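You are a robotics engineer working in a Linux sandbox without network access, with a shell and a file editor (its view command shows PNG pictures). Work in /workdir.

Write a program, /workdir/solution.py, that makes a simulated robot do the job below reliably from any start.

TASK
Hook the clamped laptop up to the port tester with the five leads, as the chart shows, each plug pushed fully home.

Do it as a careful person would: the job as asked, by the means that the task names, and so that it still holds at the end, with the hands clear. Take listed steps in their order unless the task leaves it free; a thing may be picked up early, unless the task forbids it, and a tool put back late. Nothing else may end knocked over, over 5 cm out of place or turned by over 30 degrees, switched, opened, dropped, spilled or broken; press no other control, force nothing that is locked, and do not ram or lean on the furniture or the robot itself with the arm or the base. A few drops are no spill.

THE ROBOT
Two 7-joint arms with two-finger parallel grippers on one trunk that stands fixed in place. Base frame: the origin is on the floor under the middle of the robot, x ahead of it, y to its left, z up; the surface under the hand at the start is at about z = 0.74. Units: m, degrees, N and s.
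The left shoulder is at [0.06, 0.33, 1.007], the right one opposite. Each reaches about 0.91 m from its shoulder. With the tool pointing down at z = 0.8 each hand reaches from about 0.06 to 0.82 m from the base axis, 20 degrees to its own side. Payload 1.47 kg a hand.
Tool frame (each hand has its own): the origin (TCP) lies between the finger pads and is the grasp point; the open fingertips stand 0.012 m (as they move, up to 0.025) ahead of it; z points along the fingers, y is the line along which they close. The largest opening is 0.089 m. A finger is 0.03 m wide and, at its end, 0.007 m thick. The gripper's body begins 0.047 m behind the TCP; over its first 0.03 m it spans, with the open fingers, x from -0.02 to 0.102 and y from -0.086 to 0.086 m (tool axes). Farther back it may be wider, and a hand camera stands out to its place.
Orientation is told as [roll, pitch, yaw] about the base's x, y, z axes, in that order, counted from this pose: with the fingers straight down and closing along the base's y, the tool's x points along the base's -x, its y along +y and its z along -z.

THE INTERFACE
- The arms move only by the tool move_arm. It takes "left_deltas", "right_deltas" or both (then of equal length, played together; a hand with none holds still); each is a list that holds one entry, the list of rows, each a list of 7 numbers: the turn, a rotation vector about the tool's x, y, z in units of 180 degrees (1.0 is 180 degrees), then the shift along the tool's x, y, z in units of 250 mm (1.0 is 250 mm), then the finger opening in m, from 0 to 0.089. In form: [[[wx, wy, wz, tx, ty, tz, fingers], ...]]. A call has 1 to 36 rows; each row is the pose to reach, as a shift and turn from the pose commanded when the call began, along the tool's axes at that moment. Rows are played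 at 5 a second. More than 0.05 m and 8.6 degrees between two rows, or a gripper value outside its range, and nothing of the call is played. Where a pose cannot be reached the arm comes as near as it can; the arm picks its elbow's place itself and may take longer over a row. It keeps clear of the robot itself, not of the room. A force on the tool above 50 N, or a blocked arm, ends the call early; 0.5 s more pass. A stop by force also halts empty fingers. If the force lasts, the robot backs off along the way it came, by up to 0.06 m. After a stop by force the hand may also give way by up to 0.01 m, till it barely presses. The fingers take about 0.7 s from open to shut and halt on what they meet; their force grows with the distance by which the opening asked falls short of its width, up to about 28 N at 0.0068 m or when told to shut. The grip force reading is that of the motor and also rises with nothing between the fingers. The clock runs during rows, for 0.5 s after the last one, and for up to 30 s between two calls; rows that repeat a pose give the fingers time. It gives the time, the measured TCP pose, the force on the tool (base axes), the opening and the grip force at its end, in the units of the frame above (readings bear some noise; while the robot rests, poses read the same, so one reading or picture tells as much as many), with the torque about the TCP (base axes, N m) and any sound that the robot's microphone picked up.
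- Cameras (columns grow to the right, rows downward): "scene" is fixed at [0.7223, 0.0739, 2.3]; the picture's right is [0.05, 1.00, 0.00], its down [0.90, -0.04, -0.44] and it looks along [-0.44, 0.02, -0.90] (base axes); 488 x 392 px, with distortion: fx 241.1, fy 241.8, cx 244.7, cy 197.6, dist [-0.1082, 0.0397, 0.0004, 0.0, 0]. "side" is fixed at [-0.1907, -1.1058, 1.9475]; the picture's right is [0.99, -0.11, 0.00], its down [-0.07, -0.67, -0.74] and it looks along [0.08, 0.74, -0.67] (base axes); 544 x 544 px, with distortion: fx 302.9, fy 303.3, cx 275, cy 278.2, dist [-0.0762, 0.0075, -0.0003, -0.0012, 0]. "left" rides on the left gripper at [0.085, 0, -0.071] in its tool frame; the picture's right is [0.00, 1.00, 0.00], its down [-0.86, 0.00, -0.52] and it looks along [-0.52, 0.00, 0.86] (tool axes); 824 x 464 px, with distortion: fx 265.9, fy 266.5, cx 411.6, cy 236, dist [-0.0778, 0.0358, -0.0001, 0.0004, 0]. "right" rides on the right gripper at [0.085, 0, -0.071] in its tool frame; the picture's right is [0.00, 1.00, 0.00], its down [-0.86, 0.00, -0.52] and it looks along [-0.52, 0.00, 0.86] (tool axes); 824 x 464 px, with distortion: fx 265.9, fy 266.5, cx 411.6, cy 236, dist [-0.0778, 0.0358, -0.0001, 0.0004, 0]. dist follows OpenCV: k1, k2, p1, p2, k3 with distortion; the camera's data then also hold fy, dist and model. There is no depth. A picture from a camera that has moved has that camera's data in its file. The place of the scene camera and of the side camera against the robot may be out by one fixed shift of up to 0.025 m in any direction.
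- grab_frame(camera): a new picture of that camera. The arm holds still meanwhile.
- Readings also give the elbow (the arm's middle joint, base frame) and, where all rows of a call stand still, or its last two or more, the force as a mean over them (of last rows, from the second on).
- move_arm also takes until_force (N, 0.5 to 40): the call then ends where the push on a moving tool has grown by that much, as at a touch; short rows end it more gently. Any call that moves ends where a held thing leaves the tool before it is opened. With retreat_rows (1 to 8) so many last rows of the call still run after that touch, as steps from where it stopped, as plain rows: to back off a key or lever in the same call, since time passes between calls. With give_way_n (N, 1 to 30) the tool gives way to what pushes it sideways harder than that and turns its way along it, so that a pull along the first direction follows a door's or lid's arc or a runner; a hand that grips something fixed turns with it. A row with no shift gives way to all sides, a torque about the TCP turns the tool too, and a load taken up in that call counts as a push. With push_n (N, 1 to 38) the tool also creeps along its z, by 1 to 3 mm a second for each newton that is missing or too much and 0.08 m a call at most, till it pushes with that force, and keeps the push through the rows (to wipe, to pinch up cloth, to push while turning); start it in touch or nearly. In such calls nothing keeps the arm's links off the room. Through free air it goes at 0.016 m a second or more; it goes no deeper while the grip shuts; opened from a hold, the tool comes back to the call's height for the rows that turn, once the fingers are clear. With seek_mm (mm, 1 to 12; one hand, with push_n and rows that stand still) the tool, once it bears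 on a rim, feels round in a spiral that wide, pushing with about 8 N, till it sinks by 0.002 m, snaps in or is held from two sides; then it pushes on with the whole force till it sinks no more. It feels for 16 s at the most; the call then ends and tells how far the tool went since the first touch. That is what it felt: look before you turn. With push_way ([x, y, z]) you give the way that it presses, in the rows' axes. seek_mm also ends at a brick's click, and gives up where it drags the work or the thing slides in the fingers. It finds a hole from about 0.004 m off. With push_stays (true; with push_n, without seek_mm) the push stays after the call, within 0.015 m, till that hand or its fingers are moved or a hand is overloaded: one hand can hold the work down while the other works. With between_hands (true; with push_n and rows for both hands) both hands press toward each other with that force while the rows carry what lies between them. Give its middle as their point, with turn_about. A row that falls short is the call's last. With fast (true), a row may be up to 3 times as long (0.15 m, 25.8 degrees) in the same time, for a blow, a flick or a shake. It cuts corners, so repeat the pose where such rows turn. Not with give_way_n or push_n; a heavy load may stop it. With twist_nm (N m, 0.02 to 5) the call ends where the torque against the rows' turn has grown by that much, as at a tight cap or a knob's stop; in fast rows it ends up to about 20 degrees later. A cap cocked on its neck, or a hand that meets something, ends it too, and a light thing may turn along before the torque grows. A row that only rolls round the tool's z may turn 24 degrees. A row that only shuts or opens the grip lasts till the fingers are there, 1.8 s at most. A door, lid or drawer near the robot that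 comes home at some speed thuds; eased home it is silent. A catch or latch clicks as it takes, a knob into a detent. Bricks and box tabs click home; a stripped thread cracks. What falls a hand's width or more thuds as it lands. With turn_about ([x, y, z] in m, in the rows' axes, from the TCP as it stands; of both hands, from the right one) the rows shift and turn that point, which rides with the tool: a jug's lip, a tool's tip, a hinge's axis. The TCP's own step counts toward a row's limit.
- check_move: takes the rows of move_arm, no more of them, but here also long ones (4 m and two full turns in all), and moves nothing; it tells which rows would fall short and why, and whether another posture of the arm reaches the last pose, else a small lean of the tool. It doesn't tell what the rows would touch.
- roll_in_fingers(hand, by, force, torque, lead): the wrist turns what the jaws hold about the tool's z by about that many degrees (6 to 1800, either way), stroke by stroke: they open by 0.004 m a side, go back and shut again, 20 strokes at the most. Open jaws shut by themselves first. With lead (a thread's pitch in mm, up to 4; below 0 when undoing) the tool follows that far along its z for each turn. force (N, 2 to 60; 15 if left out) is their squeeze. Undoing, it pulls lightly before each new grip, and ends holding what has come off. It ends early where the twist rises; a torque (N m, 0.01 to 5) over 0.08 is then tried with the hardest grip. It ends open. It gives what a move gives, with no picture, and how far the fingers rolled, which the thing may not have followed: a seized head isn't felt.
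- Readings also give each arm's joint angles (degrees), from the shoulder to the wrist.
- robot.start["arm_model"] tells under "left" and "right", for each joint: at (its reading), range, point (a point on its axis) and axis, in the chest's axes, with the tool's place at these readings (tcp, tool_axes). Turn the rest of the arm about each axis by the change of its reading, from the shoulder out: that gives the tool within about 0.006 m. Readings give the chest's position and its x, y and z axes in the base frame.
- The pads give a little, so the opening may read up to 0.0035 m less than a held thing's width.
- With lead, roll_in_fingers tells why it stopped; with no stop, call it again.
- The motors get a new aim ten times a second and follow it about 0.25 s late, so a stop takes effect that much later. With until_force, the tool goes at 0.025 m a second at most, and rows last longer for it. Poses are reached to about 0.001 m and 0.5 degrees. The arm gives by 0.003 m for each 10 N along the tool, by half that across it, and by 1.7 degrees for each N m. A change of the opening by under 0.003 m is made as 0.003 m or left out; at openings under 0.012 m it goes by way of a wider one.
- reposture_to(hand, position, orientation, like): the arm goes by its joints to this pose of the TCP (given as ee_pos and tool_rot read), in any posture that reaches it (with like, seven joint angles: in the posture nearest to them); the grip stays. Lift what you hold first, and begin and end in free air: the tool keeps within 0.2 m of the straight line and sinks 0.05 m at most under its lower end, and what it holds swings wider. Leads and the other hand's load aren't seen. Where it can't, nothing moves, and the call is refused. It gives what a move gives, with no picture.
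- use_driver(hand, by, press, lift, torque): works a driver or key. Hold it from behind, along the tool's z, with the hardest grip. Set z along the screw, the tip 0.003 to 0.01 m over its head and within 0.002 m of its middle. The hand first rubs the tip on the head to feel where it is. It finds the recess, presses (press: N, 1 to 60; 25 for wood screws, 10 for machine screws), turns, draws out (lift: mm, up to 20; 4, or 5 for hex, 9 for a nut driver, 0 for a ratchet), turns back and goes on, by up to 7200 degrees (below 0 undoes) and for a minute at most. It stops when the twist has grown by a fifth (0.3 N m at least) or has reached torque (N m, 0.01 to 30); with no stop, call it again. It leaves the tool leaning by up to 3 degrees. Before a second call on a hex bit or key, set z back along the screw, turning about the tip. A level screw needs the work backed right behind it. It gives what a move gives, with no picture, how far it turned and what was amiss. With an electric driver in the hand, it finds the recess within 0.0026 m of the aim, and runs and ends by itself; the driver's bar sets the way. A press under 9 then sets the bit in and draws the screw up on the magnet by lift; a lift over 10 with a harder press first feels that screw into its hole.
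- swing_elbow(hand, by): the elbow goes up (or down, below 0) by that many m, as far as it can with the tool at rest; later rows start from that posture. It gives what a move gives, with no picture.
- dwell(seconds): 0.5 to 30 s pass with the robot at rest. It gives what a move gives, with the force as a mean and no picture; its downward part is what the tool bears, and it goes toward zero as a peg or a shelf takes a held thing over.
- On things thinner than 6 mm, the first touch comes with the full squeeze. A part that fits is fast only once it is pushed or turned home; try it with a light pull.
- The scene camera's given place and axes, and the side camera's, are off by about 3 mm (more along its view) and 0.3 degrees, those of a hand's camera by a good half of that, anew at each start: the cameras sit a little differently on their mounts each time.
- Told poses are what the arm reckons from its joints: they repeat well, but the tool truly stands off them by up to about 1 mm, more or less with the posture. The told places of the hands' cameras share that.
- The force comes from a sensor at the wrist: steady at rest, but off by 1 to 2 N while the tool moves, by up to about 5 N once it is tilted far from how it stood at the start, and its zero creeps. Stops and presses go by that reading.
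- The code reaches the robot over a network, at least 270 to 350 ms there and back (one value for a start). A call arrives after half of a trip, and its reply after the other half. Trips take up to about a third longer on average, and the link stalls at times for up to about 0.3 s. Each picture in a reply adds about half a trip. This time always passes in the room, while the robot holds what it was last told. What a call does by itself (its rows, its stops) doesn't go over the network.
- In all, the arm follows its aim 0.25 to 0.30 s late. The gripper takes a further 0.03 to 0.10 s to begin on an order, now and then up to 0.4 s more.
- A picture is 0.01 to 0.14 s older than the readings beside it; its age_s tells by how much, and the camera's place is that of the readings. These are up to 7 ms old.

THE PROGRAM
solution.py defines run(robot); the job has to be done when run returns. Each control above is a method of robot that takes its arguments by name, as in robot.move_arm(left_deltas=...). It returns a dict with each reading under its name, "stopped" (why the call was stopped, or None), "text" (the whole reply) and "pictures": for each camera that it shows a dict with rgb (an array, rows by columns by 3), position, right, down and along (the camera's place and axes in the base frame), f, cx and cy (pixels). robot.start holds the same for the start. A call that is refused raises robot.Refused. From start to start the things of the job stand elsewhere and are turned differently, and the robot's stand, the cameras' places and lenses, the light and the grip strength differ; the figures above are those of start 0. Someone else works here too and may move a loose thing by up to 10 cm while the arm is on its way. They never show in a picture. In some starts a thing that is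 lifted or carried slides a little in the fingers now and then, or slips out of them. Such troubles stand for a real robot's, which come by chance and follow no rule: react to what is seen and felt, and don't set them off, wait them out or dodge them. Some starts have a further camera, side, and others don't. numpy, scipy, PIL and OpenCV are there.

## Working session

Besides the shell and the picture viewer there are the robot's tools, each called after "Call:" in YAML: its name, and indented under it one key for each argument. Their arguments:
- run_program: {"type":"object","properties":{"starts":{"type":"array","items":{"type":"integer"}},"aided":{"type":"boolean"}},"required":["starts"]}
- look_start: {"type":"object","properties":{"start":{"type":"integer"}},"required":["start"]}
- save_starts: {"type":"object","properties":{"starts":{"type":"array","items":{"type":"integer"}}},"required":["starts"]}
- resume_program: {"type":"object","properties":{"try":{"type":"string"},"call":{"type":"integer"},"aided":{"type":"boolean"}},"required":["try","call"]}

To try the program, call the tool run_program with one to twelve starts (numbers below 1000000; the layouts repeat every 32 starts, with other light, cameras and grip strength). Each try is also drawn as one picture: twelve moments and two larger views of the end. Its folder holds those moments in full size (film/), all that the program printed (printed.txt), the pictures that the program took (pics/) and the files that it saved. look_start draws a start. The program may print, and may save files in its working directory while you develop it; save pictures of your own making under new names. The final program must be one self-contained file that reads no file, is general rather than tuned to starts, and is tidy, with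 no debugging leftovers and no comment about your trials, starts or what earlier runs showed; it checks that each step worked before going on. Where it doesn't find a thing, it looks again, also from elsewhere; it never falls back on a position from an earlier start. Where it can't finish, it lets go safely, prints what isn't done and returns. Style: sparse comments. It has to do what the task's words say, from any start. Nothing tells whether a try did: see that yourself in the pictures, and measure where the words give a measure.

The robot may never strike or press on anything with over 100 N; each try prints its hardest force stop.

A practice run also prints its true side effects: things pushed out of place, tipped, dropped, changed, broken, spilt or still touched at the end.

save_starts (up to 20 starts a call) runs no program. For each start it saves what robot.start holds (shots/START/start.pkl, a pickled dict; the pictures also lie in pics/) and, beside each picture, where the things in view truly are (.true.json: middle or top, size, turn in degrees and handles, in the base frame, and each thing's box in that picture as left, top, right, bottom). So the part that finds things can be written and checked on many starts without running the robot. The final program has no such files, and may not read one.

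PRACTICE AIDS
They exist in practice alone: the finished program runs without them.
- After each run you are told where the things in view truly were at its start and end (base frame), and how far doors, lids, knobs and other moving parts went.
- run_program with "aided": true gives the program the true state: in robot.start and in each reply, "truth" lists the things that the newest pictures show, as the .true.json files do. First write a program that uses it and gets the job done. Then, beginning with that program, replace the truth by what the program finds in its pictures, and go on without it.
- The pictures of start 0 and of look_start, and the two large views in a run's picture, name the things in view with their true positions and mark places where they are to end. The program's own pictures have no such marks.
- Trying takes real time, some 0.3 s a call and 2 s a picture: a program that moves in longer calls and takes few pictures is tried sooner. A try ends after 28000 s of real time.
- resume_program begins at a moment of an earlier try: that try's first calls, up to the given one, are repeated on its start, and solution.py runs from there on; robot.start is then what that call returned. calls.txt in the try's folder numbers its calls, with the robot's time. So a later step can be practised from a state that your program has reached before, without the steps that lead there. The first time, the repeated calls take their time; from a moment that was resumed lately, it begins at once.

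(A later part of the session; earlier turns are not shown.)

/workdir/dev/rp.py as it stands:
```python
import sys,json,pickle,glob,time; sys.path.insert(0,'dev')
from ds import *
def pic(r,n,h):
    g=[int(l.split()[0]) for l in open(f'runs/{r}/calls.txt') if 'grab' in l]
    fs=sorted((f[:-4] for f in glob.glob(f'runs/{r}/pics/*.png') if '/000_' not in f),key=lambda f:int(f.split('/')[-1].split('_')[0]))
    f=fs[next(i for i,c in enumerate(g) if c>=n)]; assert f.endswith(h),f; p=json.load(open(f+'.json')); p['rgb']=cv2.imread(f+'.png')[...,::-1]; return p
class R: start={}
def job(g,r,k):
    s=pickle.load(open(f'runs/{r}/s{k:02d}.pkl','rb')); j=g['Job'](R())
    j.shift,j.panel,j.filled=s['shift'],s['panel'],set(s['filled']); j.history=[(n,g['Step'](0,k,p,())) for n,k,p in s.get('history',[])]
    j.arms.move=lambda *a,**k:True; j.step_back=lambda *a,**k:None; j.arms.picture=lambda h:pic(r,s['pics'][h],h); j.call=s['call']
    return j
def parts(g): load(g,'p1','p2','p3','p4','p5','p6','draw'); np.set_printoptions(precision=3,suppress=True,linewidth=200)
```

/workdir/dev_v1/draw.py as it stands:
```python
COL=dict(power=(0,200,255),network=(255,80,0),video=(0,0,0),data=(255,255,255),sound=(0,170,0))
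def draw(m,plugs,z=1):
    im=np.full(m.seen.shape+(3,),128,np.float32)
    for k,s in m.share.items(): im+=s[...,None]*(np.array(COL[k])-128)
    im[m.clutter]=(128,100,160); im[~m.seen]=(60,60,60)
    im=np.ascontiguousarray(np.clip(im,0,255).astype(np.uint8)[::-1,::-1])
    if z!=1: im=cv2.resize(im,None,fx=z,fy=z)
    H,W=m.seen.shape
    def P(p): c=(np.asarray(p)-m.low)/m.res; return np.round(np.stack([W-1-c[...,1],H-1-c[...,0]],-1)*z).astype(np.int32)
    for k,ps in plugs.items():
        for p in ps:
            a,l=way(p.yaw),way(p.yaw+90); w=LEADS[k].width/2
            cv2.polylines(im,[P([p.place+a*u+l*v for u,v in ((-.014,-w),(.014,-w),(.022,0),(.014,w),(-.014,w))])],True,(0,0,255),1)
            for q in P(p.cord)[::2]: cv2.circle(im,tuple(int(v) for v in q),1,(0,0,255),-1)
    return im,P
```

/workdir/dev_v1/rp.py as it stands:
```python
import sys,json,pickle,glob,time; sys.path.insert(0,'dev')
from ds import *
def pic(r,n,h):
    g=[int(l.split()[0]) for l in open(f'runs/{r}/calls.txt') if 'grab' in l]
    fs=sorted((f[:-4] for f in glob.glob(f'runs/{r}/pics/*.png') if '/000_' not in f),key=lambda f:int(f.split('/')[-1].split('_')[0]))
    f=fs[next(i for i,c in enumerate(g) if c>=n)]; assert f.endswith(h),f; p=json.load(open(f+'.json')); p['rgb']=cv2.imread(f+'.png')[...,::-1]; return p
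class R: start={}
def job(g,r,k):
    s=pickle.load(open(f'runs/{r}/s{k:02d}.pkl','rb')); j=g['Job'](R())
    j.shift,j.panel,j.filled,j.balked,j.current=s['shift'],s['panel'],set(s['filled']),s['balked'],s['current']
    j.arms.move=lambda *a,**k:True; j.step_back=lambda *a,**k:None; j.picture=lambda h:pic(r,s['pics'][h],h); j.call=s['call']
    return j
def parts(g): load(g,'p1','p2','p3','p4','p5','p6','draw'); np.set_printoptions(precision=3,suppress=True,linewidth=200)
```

View /workdir/v/a.png

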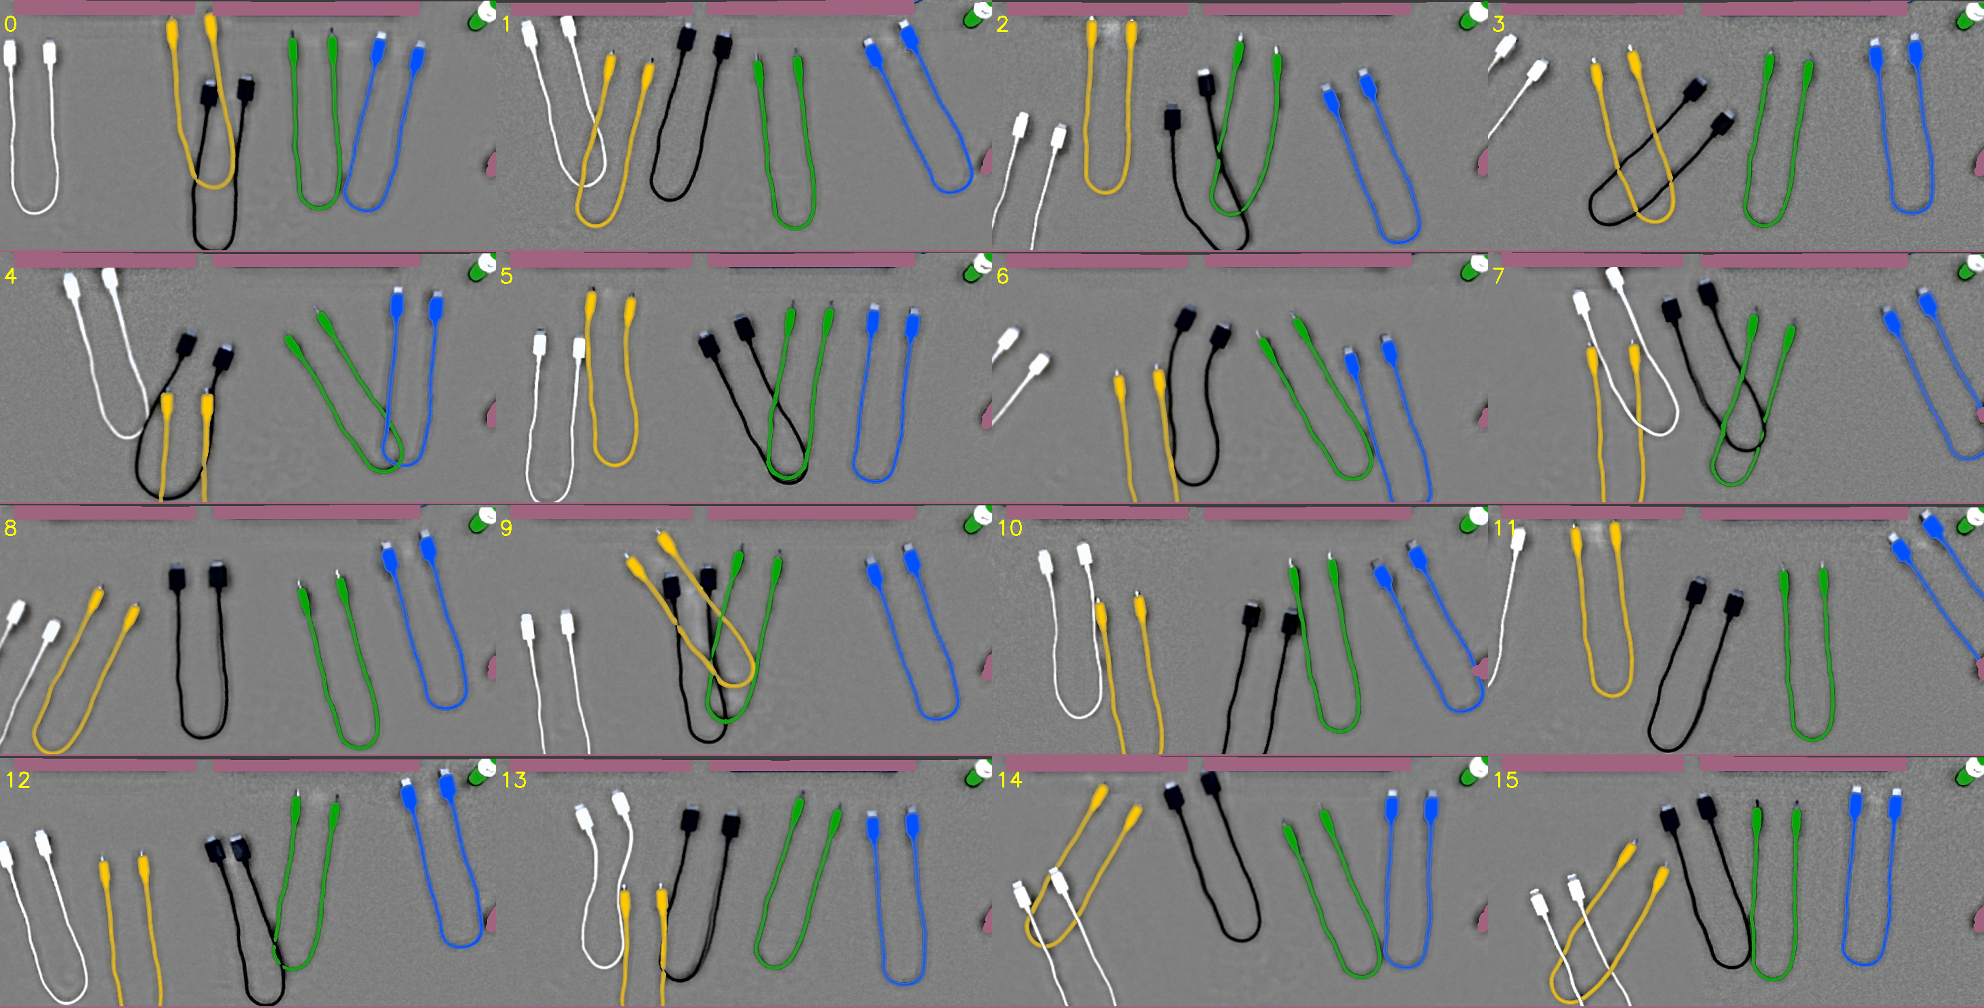

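```bash
cd /workdir && for s in 67 69; do grep -a "again" runs/031_start$s/log.txt | cut -c4-; done; grep -h "push" runs/031_start{67,69,71,77,36}/log.txt | head -20; python dev/t18.py 2>&1 | tail -1; cat dev/t18.py; ls runs/031_start67/pics | tail -8
```

```text
again ('network', 'left') [ 0.7   -0.299  0.   ]
again ('video', 'left') [0.9   0.101 0.7  ]
again ('data', 'left') [-0.    -0.099  0.6  ]
again ('sound', 'left') [ 0.7    0.101 -0.7  ]
again ('power', 'left') [0.3   0.001 0.3  ]
again ('sound', 'right') [ 2.5   -0.293 -0.9  ]
again ('power', 'right') [0.6   0.207 0.2  ]
again ('network', 'right') [0.8   0.407 0.   ]
again ('video', 'right') [ 0.3   -0.093  0.2  ]
again ('data', 'right') [ 0.7    0.107 -0.4  ]
again ('network', 'left') [ 0.2   -0.192 -0.2  ]
again ('video', 'left') [ 0.6   -0.092  0.7  ]
again ('sound', 'left') [ 0.3   -0.492  0.2  ]
again ('power', 'left') [ 0.7   -0.192  0.1  ]
again ('data', 'left') [ 0.6    0.008 -0.4  ]
again ('data', 'right') [ 0.4   -0.332 -0.8  ]
again ('power', 'right') [ 0.8   -0.132 -0.4  ]
again ('sound', 'right') [ 1.5   -0.032 -0.5  ]
again ('network', 'right') [ 0.3   -0.132 -0.3  ]
again ('video', 'right') [ 0.2   -0.432 -0.2  ]
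   push 26 [-2.879 -0.021 -1.1  ] None
   push 33 [ 5.1 -0.1 -0.1] snap
   push 26 [-4.355  1.245 -0.7  ] None
   push 33 [6.5 1.  0.1] snap
   push 26 [-7.109  0.056 -1.7  ] None
   push 26 [ 2.525 -0.222  0.3  ] snap
   push 26 [-14.125  -0.775   0.   ] None
   push 26 [-2.055  0.058 -0.   ] None
   push 33 [ 2.9  0.9 -0.7] snap
   push 26 [-7.2    0.325 -0.8  ] None
   push 33 [ 6.1 -0.9  0.3] snap
ValueError: max() iterable argument is empty
import sys; sys.path.insert(0,'dev')
from rp import *
parts(globals())
ims=[]
for a in sys.argv[1:]:
    r,h,ks=a.split(':')
    for k in ks.split(','):
        j=job(globals(),r,int(k)); v=j.view(h); P=j.panel[h]
        X,Y=np.meshgrid(P[0]+0.01-np.arange(0.0,0.09,0.0005),P[1]+0.12-np.arange(0,0.24,0.0005),indexing='ij')
        im=np.clip(v.sample(np.dstack([X,Y,np.full(X.shape,TABLE+.046)])),0,255).astype(np.uint8)[...,::-1].copy()
        cv2.putText(im,r[-7:]+':'+k,(3,170),0,.5,(0,255,255),1); ims.append(im)
mont.mont(ims,'v/a.png',4)
316_left.json
316_left.png
317_right.json
317_right.png
383_left.json
383_left.png
384_right.json
384_right.png
```

```bash
cd /workdir && ls runs/031_start67/s*.pkl | tail -2; python dev/t18.py 031_start67:right:6,14,21,22 031_start69:right:18,19 031_start69:left:18,19 031_start79:right:14,15,22,23
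```

```text
runs/031_start67/s20.pkl
runs/031_start67/s21.pklTraceback (most recent call last):
  File "/workdir/dev/t18.py", line 8, in <module>
    j=job(globals(),r,int(k)); v=j.view(h); P=j.panel[h]
  File "/workdir/dev/rp.py", line 9, in job
    s=pickle.load(open(f'runs/{r}/s{k:02d}.pkl','rb')); j=g['Job'](R())
                  ~~~~^^^^^^^^^^^^^^^^^^^^^^^^^^^^^^^
FileNotFoundError: [Errno 2] No such file or directory: 'runs/031_start67/s22.pkl'
```

View /workdir/v/a.png

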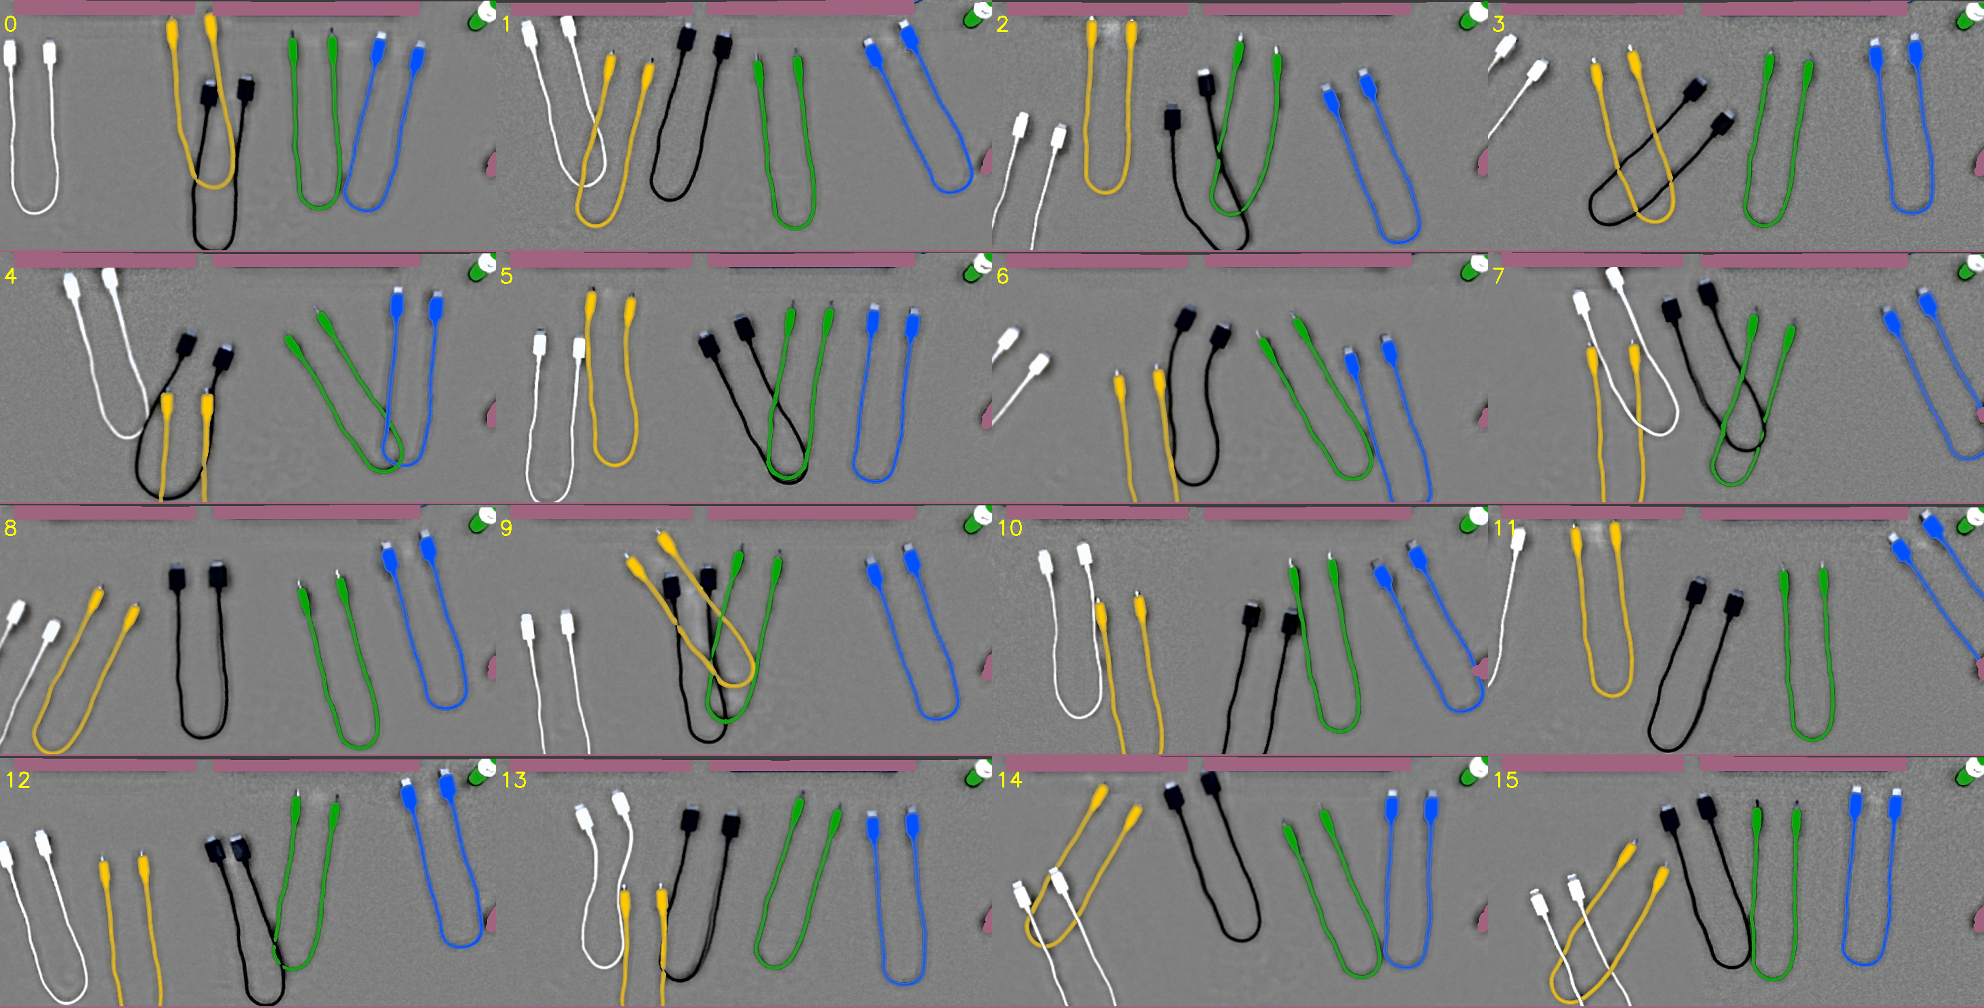

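```bash
cd /workdir && python dev/t18.py 031_start67:right:6,14,20,21 031_start69:right:18,19 031_start69:left:18,19 031_start79:right:14,15,22,23
```

```text
(no output)
```

View /workdir/v/a.png

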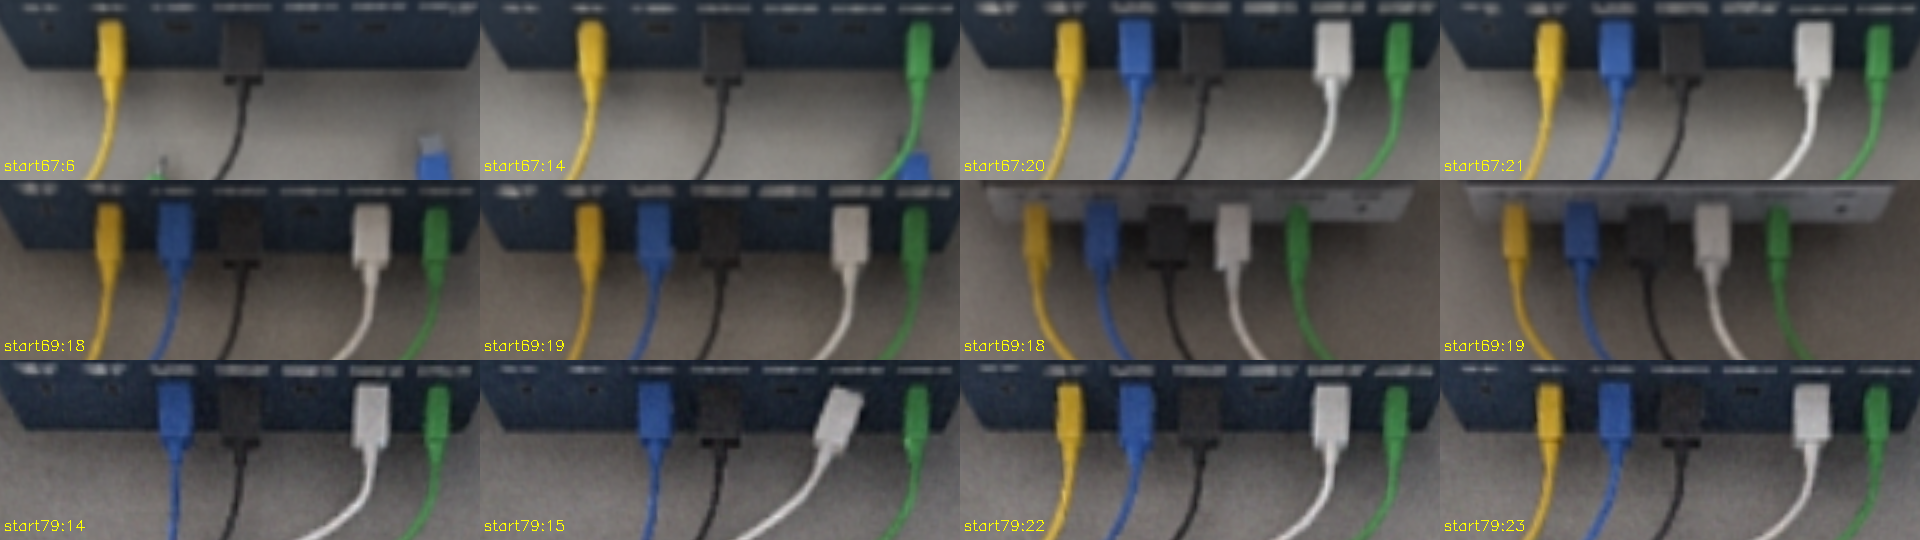

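```bash
cd /workdir && wc -l dev/p?.py dev/dbg.py dev/draw.py && cat dev/p1.py dev/p2.py dev/p3.py
```

```text
  135 dev/p1.py
   66 dev/p2.py
   32 dev/p3.py
  230 dev/p4.py
  354 dev/p5.py
  217 dev/p6.py
   76 dev/dbg.py
   27 dev/draw.py
 1137 total
from collections import namedtuple

import cv2
import numpy as np
from scipy import ndimage, optimize
from scipy.spatial import distance
from scipy.spatial.transform import Rotation

TABLE = 0.74
PORT_HEIGHT = 0.042
PORT_PITCH = 0.033
UP = np.array([0.0, 0.0, 1.0])

# Front panels in mm: label, label width, label height, port width, port height (0: round).
PANELS = {
    'laptop': dict(half=103.5, low=-10.5, high=16.5, label_at=11.5, ink=-1, ports=[
        ('DC IN', 22, 5.7, 6.5, 0), ('LAN', 17, 5.7, 13, 9), ('VIDEO', 25, 5.7, 15.2, 5.7),
        ('USB', 16.8, 5.7, 13.2, 5.7), ('PHONES', 26, 4.2, 4.5, 0), ('MIC', 14.5, 5.7, 4.5, 0)]),
    'tester': dict(half=122, low=-14, high=27, label_at=15.8, ink=1, ports=[
        ('12 V', 17.3, 6, 6.5, 0), ('19 V', 17, 6, 6.5, 0), ('LAN', 17.2, 6, 13, 9), ('VIDEO', 25.3, 6, 15.2, 5.7),
        ('USB A', 25.3, 6, 13.2, 5.7), ('USB B', 25.5, 6, 13.2, 5.7), ('LINE IN', 26, 5.4, 4.5, 0)]),
}


def heading(yaw):
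    a = np.radians(yaw)
    return np.array([np.cos(a), np.sin(a), 0.0]), np.array([-np.sin(a), np.cos(a), 0.0])


class View:
    """A picture with its camera model."""

    def __init__(self, pic, shift=(0, 0, 0)):
        self.rgb = np.asarray(pic['rgb'], np.float32)
        u, _, vt = np.linalg.svd(np.array([pic['right'], pic['down'], pic['along']], float))
        self.axes = u @ vt
        self.origin = np.array(pic['position'], float) + np.asarray(shift) @ self.axes
        self.focal = np.array([pic['f'], pic.get('fy', pic['f'])])
        self.centre = np.array([pic['cx'], pic['cy']])
        self.dist = np.array(pic.get('dist', [0] * 5), float)

    def project(self, points):
        q = (np.asarray(points, float) - self.origin) @ self.axes.T
        x, y = (q[..., i] / np.maximum(q[..., 2], 1e-4) for i in (0, 1))
        k1, k2, p1, p2, k3 = self.dist
        r = np.minimum(x * x + y * y, 5.0)
        s = 1 + r * (k1 + r * (k2 + r * k3))
        xy = [x * s + 2 * p1 * x * y + p2 * (r + 2 * x * x), y * s + p1 * (r + 2 * y * y) + 2 * p2 * x * y]
        return np.stack(xy, -1) * self.focal + self.centre

    def sample(self, points, image=None):
        uv = np.clip(self.project(points), -9999, 9999).astype(np.float32)
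        image = self.rgb if image is None else image
        return cv2.remap(image, uv[..., 0], uv[..., 1], cv2.INTER_LINEAR, borderMode=cv2.BORDER_REPLICATE)


def panel_layers(name, res):
    """Drawings of a panel's labels, port rims and port holes, and their pixels' places (m)."""
    panel, k = PANELS[name], 10
    half = panel['half'] - 4
    size = (int((panel['high'] - panel['low']) * k), int(2 * half * k))
    layers = np.zeros((3,) + size, np.uint8)
    for i, (text, tw, th, pw, ph) in enumerate(panel['ports']):
        cx = int((half + (i - (len(panel['ports']) - 1) / 2) * PORT_PITCH * 1000) * k)
        cy = int(panel['high'] * k)
        word = np.zeros((200, 900), np.uint8)
        cv2.putText(word, text, (20, 140), cv2.FONT_HERSHEY_SIMPLEX, 4, 255, 16)
        x, y, w, h = cv2.boundingRect(word)
        word = cv2.resize(word[y:y + h, x:x + w], (int(tw * k), int(th * k)), interpolation=cv2.INTER_AREA)
        y, x = cy - int((panel['label_at'] + th / 2) * k), cx - word.shape[1] // 2
        layers[0, y:y + word.shape[0], x:x + word.shape[1]] = word
        for layer, grow in ((1, 0.7), (2, 0)):
            a, b = int((pw / 2 + grow) * k), int((ph / 2 + grow) * k)
            if ph:
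                layers[layer, cy - b:cy + b, cx - a:cx + a] = 255
            else:
                cv2.circle(layers[layer], (cx, cy), a, 255, -1)
    layers[1] -= layers[2]
    h, w = (round(s / k / 1000 / res) for s in size)
    across = (half - (np.arange(w) + 0.5) * size[1] / k / w) / 1000
    up = (panel['high'] - (np.arange(h) + 0.5) * size[0] / k / h) / 1000
    return [cv2.resize(l.astype(np.float32) / 255, (w, h), interpolation=cv2.INTER_AREA) for l in layers], across, up


def panel_grid(pose, across, up):
    return pose[:3] + across[None, :, None] * heading(pose[3])[1] + up[:, None, None] * UP


def band(image, fine, coarse):
    return cv2.GaussianBlur(image, (0, 0), fine) - cv2.GaussianBlur(image, (0, 0), coarse)


def search_panel(view, name):
    """Match score and rough pose [x, y, z, yaw] of the middle of a panel's row of ports."""
    res = 0.0015
    (words, rims, holes), across, up = panel_layers(name, res)
    drawing = PANELS[name]['ink'] * words + 0.2 * rims - (0.1 if PANELS[name]['ink'] > 0 else 1) * holes
    pattern = band(cv2.GaussianBlur(drawing, (0, 0), 0.8), 1, 5)
    grey = np.sqrt(view.rgb.mean(2))
    wide = np.arange(0.6, -0.6, across[1] - across[0])
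    best = (-1, None)
    for yaw in (0, -5, 5, -10, 10):
        for x in np.arange(0.5, 0.92, 0.003):
            pose = np.array([x, 0, TABLE + PORT_HEIGHT, yaw])
            strip = band(view.sample(panel_grid(pose, wide, up), grey), 1, 5)
            scores = cv2.matchTemplate(strip, pattern, cv2.TM_CCOEFF_NORMED)[0]
            i = int(scores.argmax())
            if scores[i] > best[0]:
                pose[:3] += (wide[i] - across[0]) * heading(yaw)[1]
                best = (float(scores[i]), pose)
    return best


def fit_panel(view, name, pose):
    """Refines a panel's pose from a near view; gives the explained share of the picture and the pose."""
    layers, across, up = panel_layers(name, 0.0005)
    grey = view.rgb.mean(2)
    slot = np.round(across / PORT_PITCH + (len(PANELS[name]['ports']) - 1) / 2)
    scale = np.array([0.001, 0.001, 0.001, 0.3])
    for fine in (6, 3, 1.5):
        basis = [band(cv2.GaussianBlur(l * (slot == i), (0, 0), 1), fine, 4 * fine)[::2, ::2].ravel()
                 for l in layers for i in range(len(PANELS[name]['ports']))]
        q = np.linalg.qr(np.array(basis).T)[0]

        def rest(step):
            seen = band(view.sample(panel_grid(pose + step * scale, across, up), grey), fine, 4 * fine)
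            seen = seen[::2, ::2].ravel().astype(float)
            seen /= np.linalg.norm(seen) + 1e-9
            return seen - q @ (q.T @ seen)

        for _ in range(6):
            slope = np.stack([(rest(e) - rest(-e)) / 0.6 for e in 0.3 * np.eye(4)], 1)
            step = -np.linalg.lstsq(slope, rest(np.zeros(4)), rcond=None)[0]
            pose = pose + np.clip(step, -3, 3) * scale
    return 1 - float(np.sum(rest(np.zeros(4)) ** 2)), pose


HANDS = ('left', 'right')
SIDE = {'left': 1, 'right': -1}
WIDE = 0.089
FINGER = 0.0258
CAMERA = np.array([0.085, 0.0, -0.071])


def attitude(yaw=0.0, pitch=0.0, roll=0.0):
    return Rotation.from_euler('xyz', [roll, pitch, yaw], degrees=True).as_matrix() @ np.diag([-1.0, 1.0, -1.0])


class Arms:
    """Straight moves of one or both hands, told in the base frame."""

    def __init__(self, robot):
        self.robot = robot
        self.reading = robot.start
        self.opening = dict.fromkeys(HANDS, WIDE)
        self.sounds = ''

    def listen(self, reply):
        self.sounds += str(reply.get('heard') or '')
        return reply

    def picture(self, hand):
        return self.listen(self.robot.grab_frame(camera=hand))['pictures'][hand]

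    def pose(self, hand):
        return np.array(self.reading[hand + '_ee_pos'], float), attitude(*self.reading[hand + '_tool_rot'][::-1])

    def change(self, hand, place, turn=None):
        here, facing = self.pose(hand)
        spin = np.zeros(3) if turn is None else Rotation.from_matrix(facing.T @ turn).as_rotvec(degrees=True)
        return np.r_[spin / 180, (place - here) @ facing / 0.25]

    def play(self, changes, **options):
        rows = {hand + '_deltas': [[[*map(float, change), self.opening[hand]] for change in path]] for hand, path in changes.items()}
        self.reading = self.listen(self.robot.move_arm(**rows, **options))

    def move(self, goals, step=0.045, settle=0, **options):
        """Tells whether the hands got there."""
        for _ in range(4):
            changes = {hand: self.change(hand, *goal) for hand, goal in goals.items()}
            count = int(max(max(np.linalg.norm(c[:3]) * 180 / 8, np.linalg.norm(c[3:]) * 0.25 / step) for c in changes.values())) + 1
            parts = np.minimum(np.arange(1, count + settle + 1) / count, 1)[:36]
            self.play({hand: np.outer(parts, change) for hand, change in changes.items()}, **options)
            if parts[-1] == 1 or self.reading['stopped']:
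                break
        rest = [self.change(hand, *goal) for hand, goal in goals.items()]
        return all(np.linalg.norm(c[:3]) * 180 < 3 and np.linalg.norm(c[3:]) * 0.25 < 0.004 for c in rest)

    def reposture(self, hand, place, angles, like):
        try:
            self.reading = self.robot.reposture_to(hand=hand, position=[*map(float, place)], orientation=angles, like=like)
        except self.robot.Refused:
            pass

    def shift(self, hand, by, **options):
        return self.move({hand: (self.pose(hand)[0] + by,)}, **options)

    def grip(self, hand, opening):
        self.opening[hand] = opening
        self.shift(hand, 0)
        return self.reading[hand + '_opening']


def finger_edges():
    """Points on the outline of the open fingers, and the way out of it at each (tool frame)."""
    points, ways = [], []
    for side in (1, -1):
        for a, b, way in (((-15, 44.5, -16), (-15, 44.5, 7), (-2, 0, 0)), ((-10, 44.5, 11.8), (10, 44.5, 11.8), (0, 0, 2)),
                          ((15, 51.7, -4), (15, 51.7, 8), (0, 1, 0)), ((15, 47, 11.2), (15, 50.5, 11.2), (0, 0, 1))):
            points += list(np.linspace(a, b, 16) * [1, side, 1])
            ways += [np.multiply(way, [1, side, 1])] * 16
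    return np.array(points) / 1000, np.array(ways) / 1000


def mounting_shift(pic):
    """How far a hand camera truly sits from its told place (camera axes), by the open fingers in its picture."""
    view = View(pic)
    tilt = np.array([[0, 1, 0], [-0.856, 0, -0.517], [-0.517, 0, 0.856]])
    points, ways = finger_edges()
    points, ways = view.origin + (points - CAMERA) @ tilt.T @ view.axes, ways @ tilt.T @ view.axes
    grey = np.clip(view.rgb.mean(2), 0, np.median(view.rgb))

    def contrast(shifts, reach):
        places = points - (shifts @ view.axes)[:, None]
        return (view.sample(places + reach * ways, grey) - view.sample(places - reach * ways, grey)).mean(1)

    shift = np.zeros(3)
    cube = np.mgrid[-5:6, -5:6, -5:6].reshape(3, -1).T
    for step, reach in ((0.0012, 0.9), (0.0003, 0.5), (0.0001, 0.4)):
        tries = shift + step * cube
        scores = contrast(tries, reach)
        shift = tries[scores.argmax()]
    return float(scores.max() / np.median(view.rgb)), shift
```

```bash
cd /workdir && cat dev/p4.py
```

```text
# The chart: each lead's two ports, with its plug's measures (m) and its tint against the bench.
Lead = namedtuple('Lead', 'ports width height tip tint')
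LEADS = {
    'power': Lead(('DC IN', '19 V'), 0.012, 0.012, 0.010, (1.55, 1.33, 0.52)),
    'network': Lead(('LAN', 'LAN'), 0.016, 0.014, 0.013, (0.53, 0.82, 1.35)),
    'video': Lead(('VIDEO', 'VIDEO'), 0.021, 0.012, 0.009, (0.55, 0.55, 0.55)),
    'data': Lead(('USB', 'USB B'), 0.017, 0.011, 0.009, (1.38, 1.38, 1.38)),
    'sound': Lead(('PHONES', 'LINE IN'), 0.011, 0.011, 0.014, (0.65, 1.13, 0.69)),
}
BODY = 0.028
BOOT = 0.010
CORD_STEP = 0.004
CORD_STEPS = 114

# A plug's place is the middle of its body; its cord is traced from the boot on.
Plug = namedtuple('Plug', 'place yaw cord shows')


def way(yaw):
    return np.stack([np.cos(np.radians(yaw)), np.sin(np.radians(yaw))], -1)


def bearing(vector):
    return np.degrees(np.arctan2(vector[..., 1], vector[..., 0]))


def length(vector):
    return np.linalg.norm(vector, axis=-1)


def wrap(angle):
    return (angle + 180) % 360 - 180


def patch(place, yaw, along, across):
    """A grid of points about each place, told along and across its yaw."""
    steps = np.stack(np.meshgrid(along, across, indexing='ij'), -1).reshape(-1, 2)
    return place[..., None, :] + steps @ np.stack([way(yaw), way(yaw + 90)], -2)


def disc(diameter):
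    return cv2.getStructuringElement(cv2.MORPH_ELLIPSE, (int(diameter) | 1,) * 2)


class Map:
    """The bench from above: for each lead, how much of each cell has its colour."""

    def __init__(self, views, low, high, res, hidden):
        self.low, self.res, self.eyes = np.asarray(low, float), res, [v.origin for v in views]
        self.grid = np.stack(np.meshgrid(*(np.arange(a, b, res) for a, b in zip(low, high)), indexing='ij'), -1)
        points = np.dstack([self.grid, np.full(self.grid.shape[:2], TABLE + 0.003)])
        ratio, clutter, total = 0, 0, 1e-30
        for view in views:
            uv = view.project(points)
            fingers = uv[..., 1] > view.centre[1] + 0.13 * view.focal[1]
            seen = (uv > 1).all(2) & (uv < np.subtract(view.rgb.shape[1::-1], 2)).all(2) & ~fingers
            weight = seen * np.exp(-np.sum((self.grid - view.origin[:2]) ** 2, 2) / 0.008)
            part, strange = self.against_bench(view.sample(points) + 2, seen & ~hidden(self.grid))
            ratio, clutter, total = ratio + weight[..., None] * part, clutter + weight * strange, total + weight
        self.seen = total > 2e-30
        self.clutter = (clutter / total > 0.5) | hidden(self.grid)
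        self.logs = np.log(np.where((self.seen & ~self.clutter)[..., None], ratio / total[..., None], 1))
        light = self.logs.mean(2)
        colour = self.logs - light[..., None]
        strength = np.linalg.norm(colour, axis=2) + 1e-6
        self.share = {}
        for name, lead in LEADS.items():
            tint = np.log(lead.tint)
            hue = tint - tint.mean()
            if hue.std() > 0.01:
                along = colour @ hue / np.linalg.norm(hue)
                share = along / np.linalg.norm(hue) * np.clip((along / strength - 0.7) / 0.15, 0, 1)
            else:
                share = (np.exp(light) - 1) / (lead.tint[0] - 1) * np.clip((0.22 - strength) / 0.1, 0, 1)
            self.share[name] = np.clip(share, 0, 1).astype(np.float32)

    def against_bench(self, top, usable):
        """Each cell's colour as a multiple of the bare bench's there, and where bulky things lie."""
        logs = np.log(cv2.GaussianBlur(top, (0, 0), 0.001 / self.res) / np.median(top[usable], 0))
        strange = ((logs.std(2) > 0.11) | (logs.mean(2) < -0.75)) & usable
        core = cv2.morphologyEx(strange.astype(np.uint8), cv2.MORPH_OPEN, disc(0.034 / self.res))
        thick = cv2.morphologyEx(strange.astype(np.uint8), cv2.MORPH_OPEN, disc(0.009 / self.res))
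        strange = cv2.dilate(ndimage.binary_dilation(core, iterations=int(0.03 / self.res), mask=thick > 0).astype(np.uint8),
                             disc(0.006 / self.res)) > 0
        near = ndimage.distance_transform_edt(~usable | strange, return_distances=False, return_indices=True)
        rough = cv2.medianBlur(np.clip(top[tuple(near)], 1, 255).astype(np.uint8), int(0.06 / self.res) | 1)
        marked = (np.abs(cv2.GaussianBlur(top, (0, 0), 0.001 / self.res) / rough - 1).max(2) > 0.15).astype(np.uint8)
        bare = (usable & ~strange & (cv2.dilate(marked, disc(0.005 / self.res)) == 0)).astype(np.float32)[..., None] + 1e-3
        sigma = 0.006 / self.res
        bench = (cv2.GaussianBlur(np.where(bare > 0.5, top, rough) * bare, (0, 0), sigma) /
                 cv2.GaussianBlur(bare, (0, 0), sigma)[..., None])
        # On a glaring bench, lighter things are clipped: stretch what is left of their lead.
        ratio = top / bench
        return np.where(ratio > 1, 1 + (ratio - 1) * np.clip(0.38 / np.maximum(257 / bench - 1, 0.1), 1, None), ratio), strange

    def at(self, image, places):
        cells = (np.asarray(places) - self.low) / self.res
        return ndimage.map_coordinates(image, np.moveaxis(cells, -1, 0), order=1)

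    def tube(self, path, radius):
        cells = np.round((np.asarray(path) - self.low) / self.res).astype(np.int32)[:, ::-1]
        return cv2.polylines(np.zeros(self.seen.shape, np.uint8), [cells.copy()], False, 1, int(2 * radius / self.res)) > 0

    def trace(self, name, start, yaw, steps=CORD_STEPS // 2):
        """Follows a cord from a plug's boot, across the cords that cover it, as far as the bench's front edge."""
        turns = np.array([-27, -18, -9, 0, 9, 18, 27])
        paths, yaws, sums = np.array([[start]]), np.array([yaw + 180.0]), np.zeros((1, 1))
        for _ in range(steps):
            ahead = yaws[:, None] + turns
            points = paths[:, -1:] + CORD_STEP * way(ahead)
            totals = sums[:, -1:] + np.minimum(self.at(self.share[name], points), 0.8) - 0.25 - (turns / 45) ** 2
            order = np.argsort(-totals.ravel())
            states = (np.round(points / 0.0015) @ [1e6, 1e3] + np.round(ahead / 18) % 20).ravel()[order]
            i, j = np.unravel_index(order[np.sort(np.unique(states, return_index=True)[1])[:300]], totals.shape)
            paths = np.concatenate([paths[i], points[i, j][:, None]], 1)
            yaws, sums = ahead[i, j], np.c_[sums[i], totals[i, j]]
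        lost = (np.maximum.accumulate(sums[0]) - sums[0] > 2.5) | np.r_[False, paths[0, 1:, 0] < self.low[0]]
        return paths[0, :sums[0, :lost.argmax() if lost.any() else None].argmax() + 1]

    def outline(self, name, place, yaw, eye):
        """Points just inside and just outside a plug's outline, as it is seen from the eye."""
        lead = LEADS[name]
        ahead, left = way(yaw), way(yaw + 90)
        rims = []
        for a, b, out in (((-0.4, 0.5), (0.4, 0.5), left), ((-0.4, -0.5), (0.4, -0.5), -left),
                          ((0.5, -0.4), (0.5, 0.4), ahead), ((-0.5, 0.45), (-0.5, 0.32), -ahead), ((-0.5, -0.45), (-0.5, -0.32), -ahead)):
            rim = place + np.linspace(a, b, 8 if a[0] == -0.5 else 16) * [BODY, lead.width] @ np.array([ahead, left])
            z = lead.height - 0.0005 if (place - eye[:2]) @ out > 0 else 0.0005
            rims.append((eye[:2] + (rim - eye[:2]) * (eye[2] - TABLE - 0.003) / (eye[2] - TABLE - z), out))
        for side in (left, -left):
            rims.append((place - np.linspace(0.018, 0.032, 8)[:, None] * ahead + np.linspace(0.0035, 0.002, 8)[:, None] * side, side))
        return [np.concatenate([rim + reach * out for rim, out in rims]) for reach in (-0.0013, 0.0013)]

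    def refine(self, name, place, yaw):
        eye = min(self.eyes, key=lambda e: np.linalg.norm(e[:2] - place))
        share = cv2.GaussianBlur(self.share[name], (0, 0), 0.0007 / self.res)

        def misfit(step):
            inner, outer = self.outline(name, place + step[:2] / 1000, yaw + 3 * step[2], eye)
            return np.mean(self.at(share, outer) - self.at(share, inner))

        best = optimize.minimize(misfit, np.zeros(3), method='Nelder-Mead',
                                 options=dict(initial_simplex=np.r_[-np.ones((1, 3)), 2 * np.eye(3) - 0.5], xatol=0.05))
        return place + best.x[:2] / 1000, wrap(yaw + 3 * best.x[2]), -best.fun

    def stray_cord(self, name, known):
        """The whole run of a lead's cord through its clearest stretch outside the known mask, or None."""
        cells = np.moveaxis(np.mgrid[-20:21, -20:21], 0, -1) * self.res
        scores, yaws = [], np.arange(0, 180, 10)
        for yaw in yaws:
            along, across = np.abs(cells @ way(yaw)), np.abs(cells @ way(yaw + 90))
            core, sides = (along < 0.018) & (across < 0.0015), (along < 0.018) & (np.abs(across - 0.007) < 0.0015)
            scores.append(cv2.filter2D(self.share[name], -1, core / core.sum() - sides / sides.sum()) * ~known)
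        k, i, j = np.unravel_index(np.argmax(scores), np.shape(scores))
        if scores[k][i, j] > 0.35:
            back, forth = (self.trace(name, self.grid[i, j], yaws[k] + turn, CORD_STEPS) for turn in (0, 180))
            return np.r_[back[::-1], forth[1:]]

    def plugs(self, name):
        """The plugs of a lead that lie on the bench, the surest first."""
        lead, shrink = LEADS[name], max(1, round(0.0015 / self.res))
        share = cv2.GaussianBlur(self.share[name], (0, 0), 0.4 * shrink)[::shrink, ::shrink]
        reach = int(0.042 / self.res / shrink)
        cells = np.moveaxis(np.mgrid[-reach:reach + 1, -reach:reach + 1], 0, -1) * self.res * shrink
        scores, yaws = [], np.arange(-180, 180, 10)
        for yaw in yaws:
            along, across = cells @ way(yaw) - 0.001, np.abs(cells @ way(yaw + 90))
            body = (np.abs(along) < BODY / 2) & (across < lead.width / 2)
            stub = (along < -BODY / 2) & (along > -0.036) & (across < 0.002)
            rim = (np.abs(along) < BODY / 2 + 0.008) & (across < lead.width / 2 + 0.009) & (across > lead.width / 2 + 0.003)
            rim |= (along < -0.02) & (along > -0.03) & (across > 0.006) & (across < 0.012)
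            nose = (along > BODY / 2 + 0.011) & (along < BODY / 2 + 0.02) & (across < 0.005)
            kernel = 0.75 * body / body.sum() + 0.25 * stub / stub.sum() - 0.8 * rim / rim.sum() - 0.3 * nose / nose.sum()
            scores.append(cv2.filter2D(share, -1, kernel, borderType=cv2.BORDER_CONSTANT))
        best, turn = np.max(scores, 0), np.argmax(scores, 0)
        found = []
        while best.max() > 0.58 and len(found) < 3:
            i, j = np.unravel_index(best.argmax(), best.shape)
            place, yaw, contrast = self.refine(name, self.grid[i * shrink, j * shrink], yaws[turn[i, j]])
            cord = self.trace(name, place - (BODY / 2 + BOOT) * way(yaw), yaw)
            offsets = self.grid[::shrink, ::shrink] - place
            best[(np.abs(offsets @ way(yaw)) < 0.03) & (np.abs(offsets @ way(yaw + 90)) < lead.width * 0.8)] = 0
            best[i, j] = 0
            runs_on = length(cord - cord[0]).max() > 0.03 or cord[-1, 0] < self.low[0] + 0.008
            if contrast > 0.22 and runs_on and np.mean(self.at(length(self.logs), cord[:8]) > 0.15) > 0.6:
                body = patch(place, yaw, np.linspace(-0.012, 0.012, 9), lead.width * np.array([-0.3, 0, 0.3]))
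                bare = self.at(self.share[name], body).reshape(9, 3).mean(1).min() > 0.6
                found.append(Plug(place, yaw, cord, bool(bare and contrast > 0.26)))
        return found

    def lies_over(self, name, cord, other, other_cord):
        """At how many crossings one cord lies on the other, less those where it lies under it."""
        runs = [np.linspace(c[:-1], c[1:], 4, endpoint=False, axis=1).reshape(-1, 2) for c in (cord, other_cord)]
        gaps = distance.cdist(*runs).min(1)
        labels, count = ndimage.label(gaps < 0.002)
        total = 0
        for (i,) in ndimage.minimum_position(gaps, labels, range(1, count + 1)):
            seen = [self.at(self.logs[..., k], runs[0][i:i + 1])[0] for k in range(3)]
            total += np.sign(np.linalg.norm(np.log(LEADS[other].tint) - seen) - np.linalg.norm(np.log(LEADS[name].tint) - seen))
        return total


def fit_plug(view, name, place, yaw):
    """Refines a plug's place and yaw by its edges in a near view; also gives how well they show."""
    lead = LEADS[name]
    tint = np.log(lead.tint)
    hue = tint - tint.mean() * (tint.std() > 0.01)
    tone = np.log(view.rgb + 5) @ (hue / (hue @ hue)).astype(np.float32)
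    half, side, top = BODY / 2, lead.width / 2, lead.height - 0.0004
    # The shaded rear face goes with a dark body, and stands out from a white one.
    rear = top if min(lead.tint) > 1 else 0.001
    edges = [((half, -0.8 * side, top), (half, 0.8 * side, top), (1, 0, 0), 12)]
    for s in (1, -1):
        z = top if s * (view.origin[:2] - place) @ way(yaw + 90) < side else 0.001
        edges += [((-0.8 * half, s * side, z), (0.8 * half, s * side, z), (0, s, 0), 12),
                  ((-half, s * 0.9 * side, rear), (-half, s * 0.0045, rear), (-1, 0, 0), 6)]
    rim = np.concatenate([np.linspace(a, b, count) for a, b, _, count in edges])
    out = np.concatenate([[edge[2]] * edge[3] for edge in edges])
    pose = np.r_[place, yaw]
    cube = np.mgrid[-10:11, -8:9, -6:7].reshape(3, -1).T
    for step, reach in ((0.001, 0.0012), (0.0002, 0.0008)):
        tries = pose + np.c_[step * cube[:, :2] @ [way(yaw), way(yaw + 90)], 2000 * step * cube[:, 2]]
        axes = np.stack([way(tries[:, 2]), way(tries[:, 2] + 90)], 1)
        inner, outer = (view.sample(np.dstack([tries[:, None, :2] + p[:, :2] @ axes, np.tile(TABLE + p[:, 2], (len(tries), 1))]), tone)
                        for p in (rim - reach * out, rim + reach * out))
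        scores = np.tanh(2 * (inner - outer)).mean(1)
        pose = tries[scores.argmax()]
    return pose[:2], pose[2], scores.max()
```

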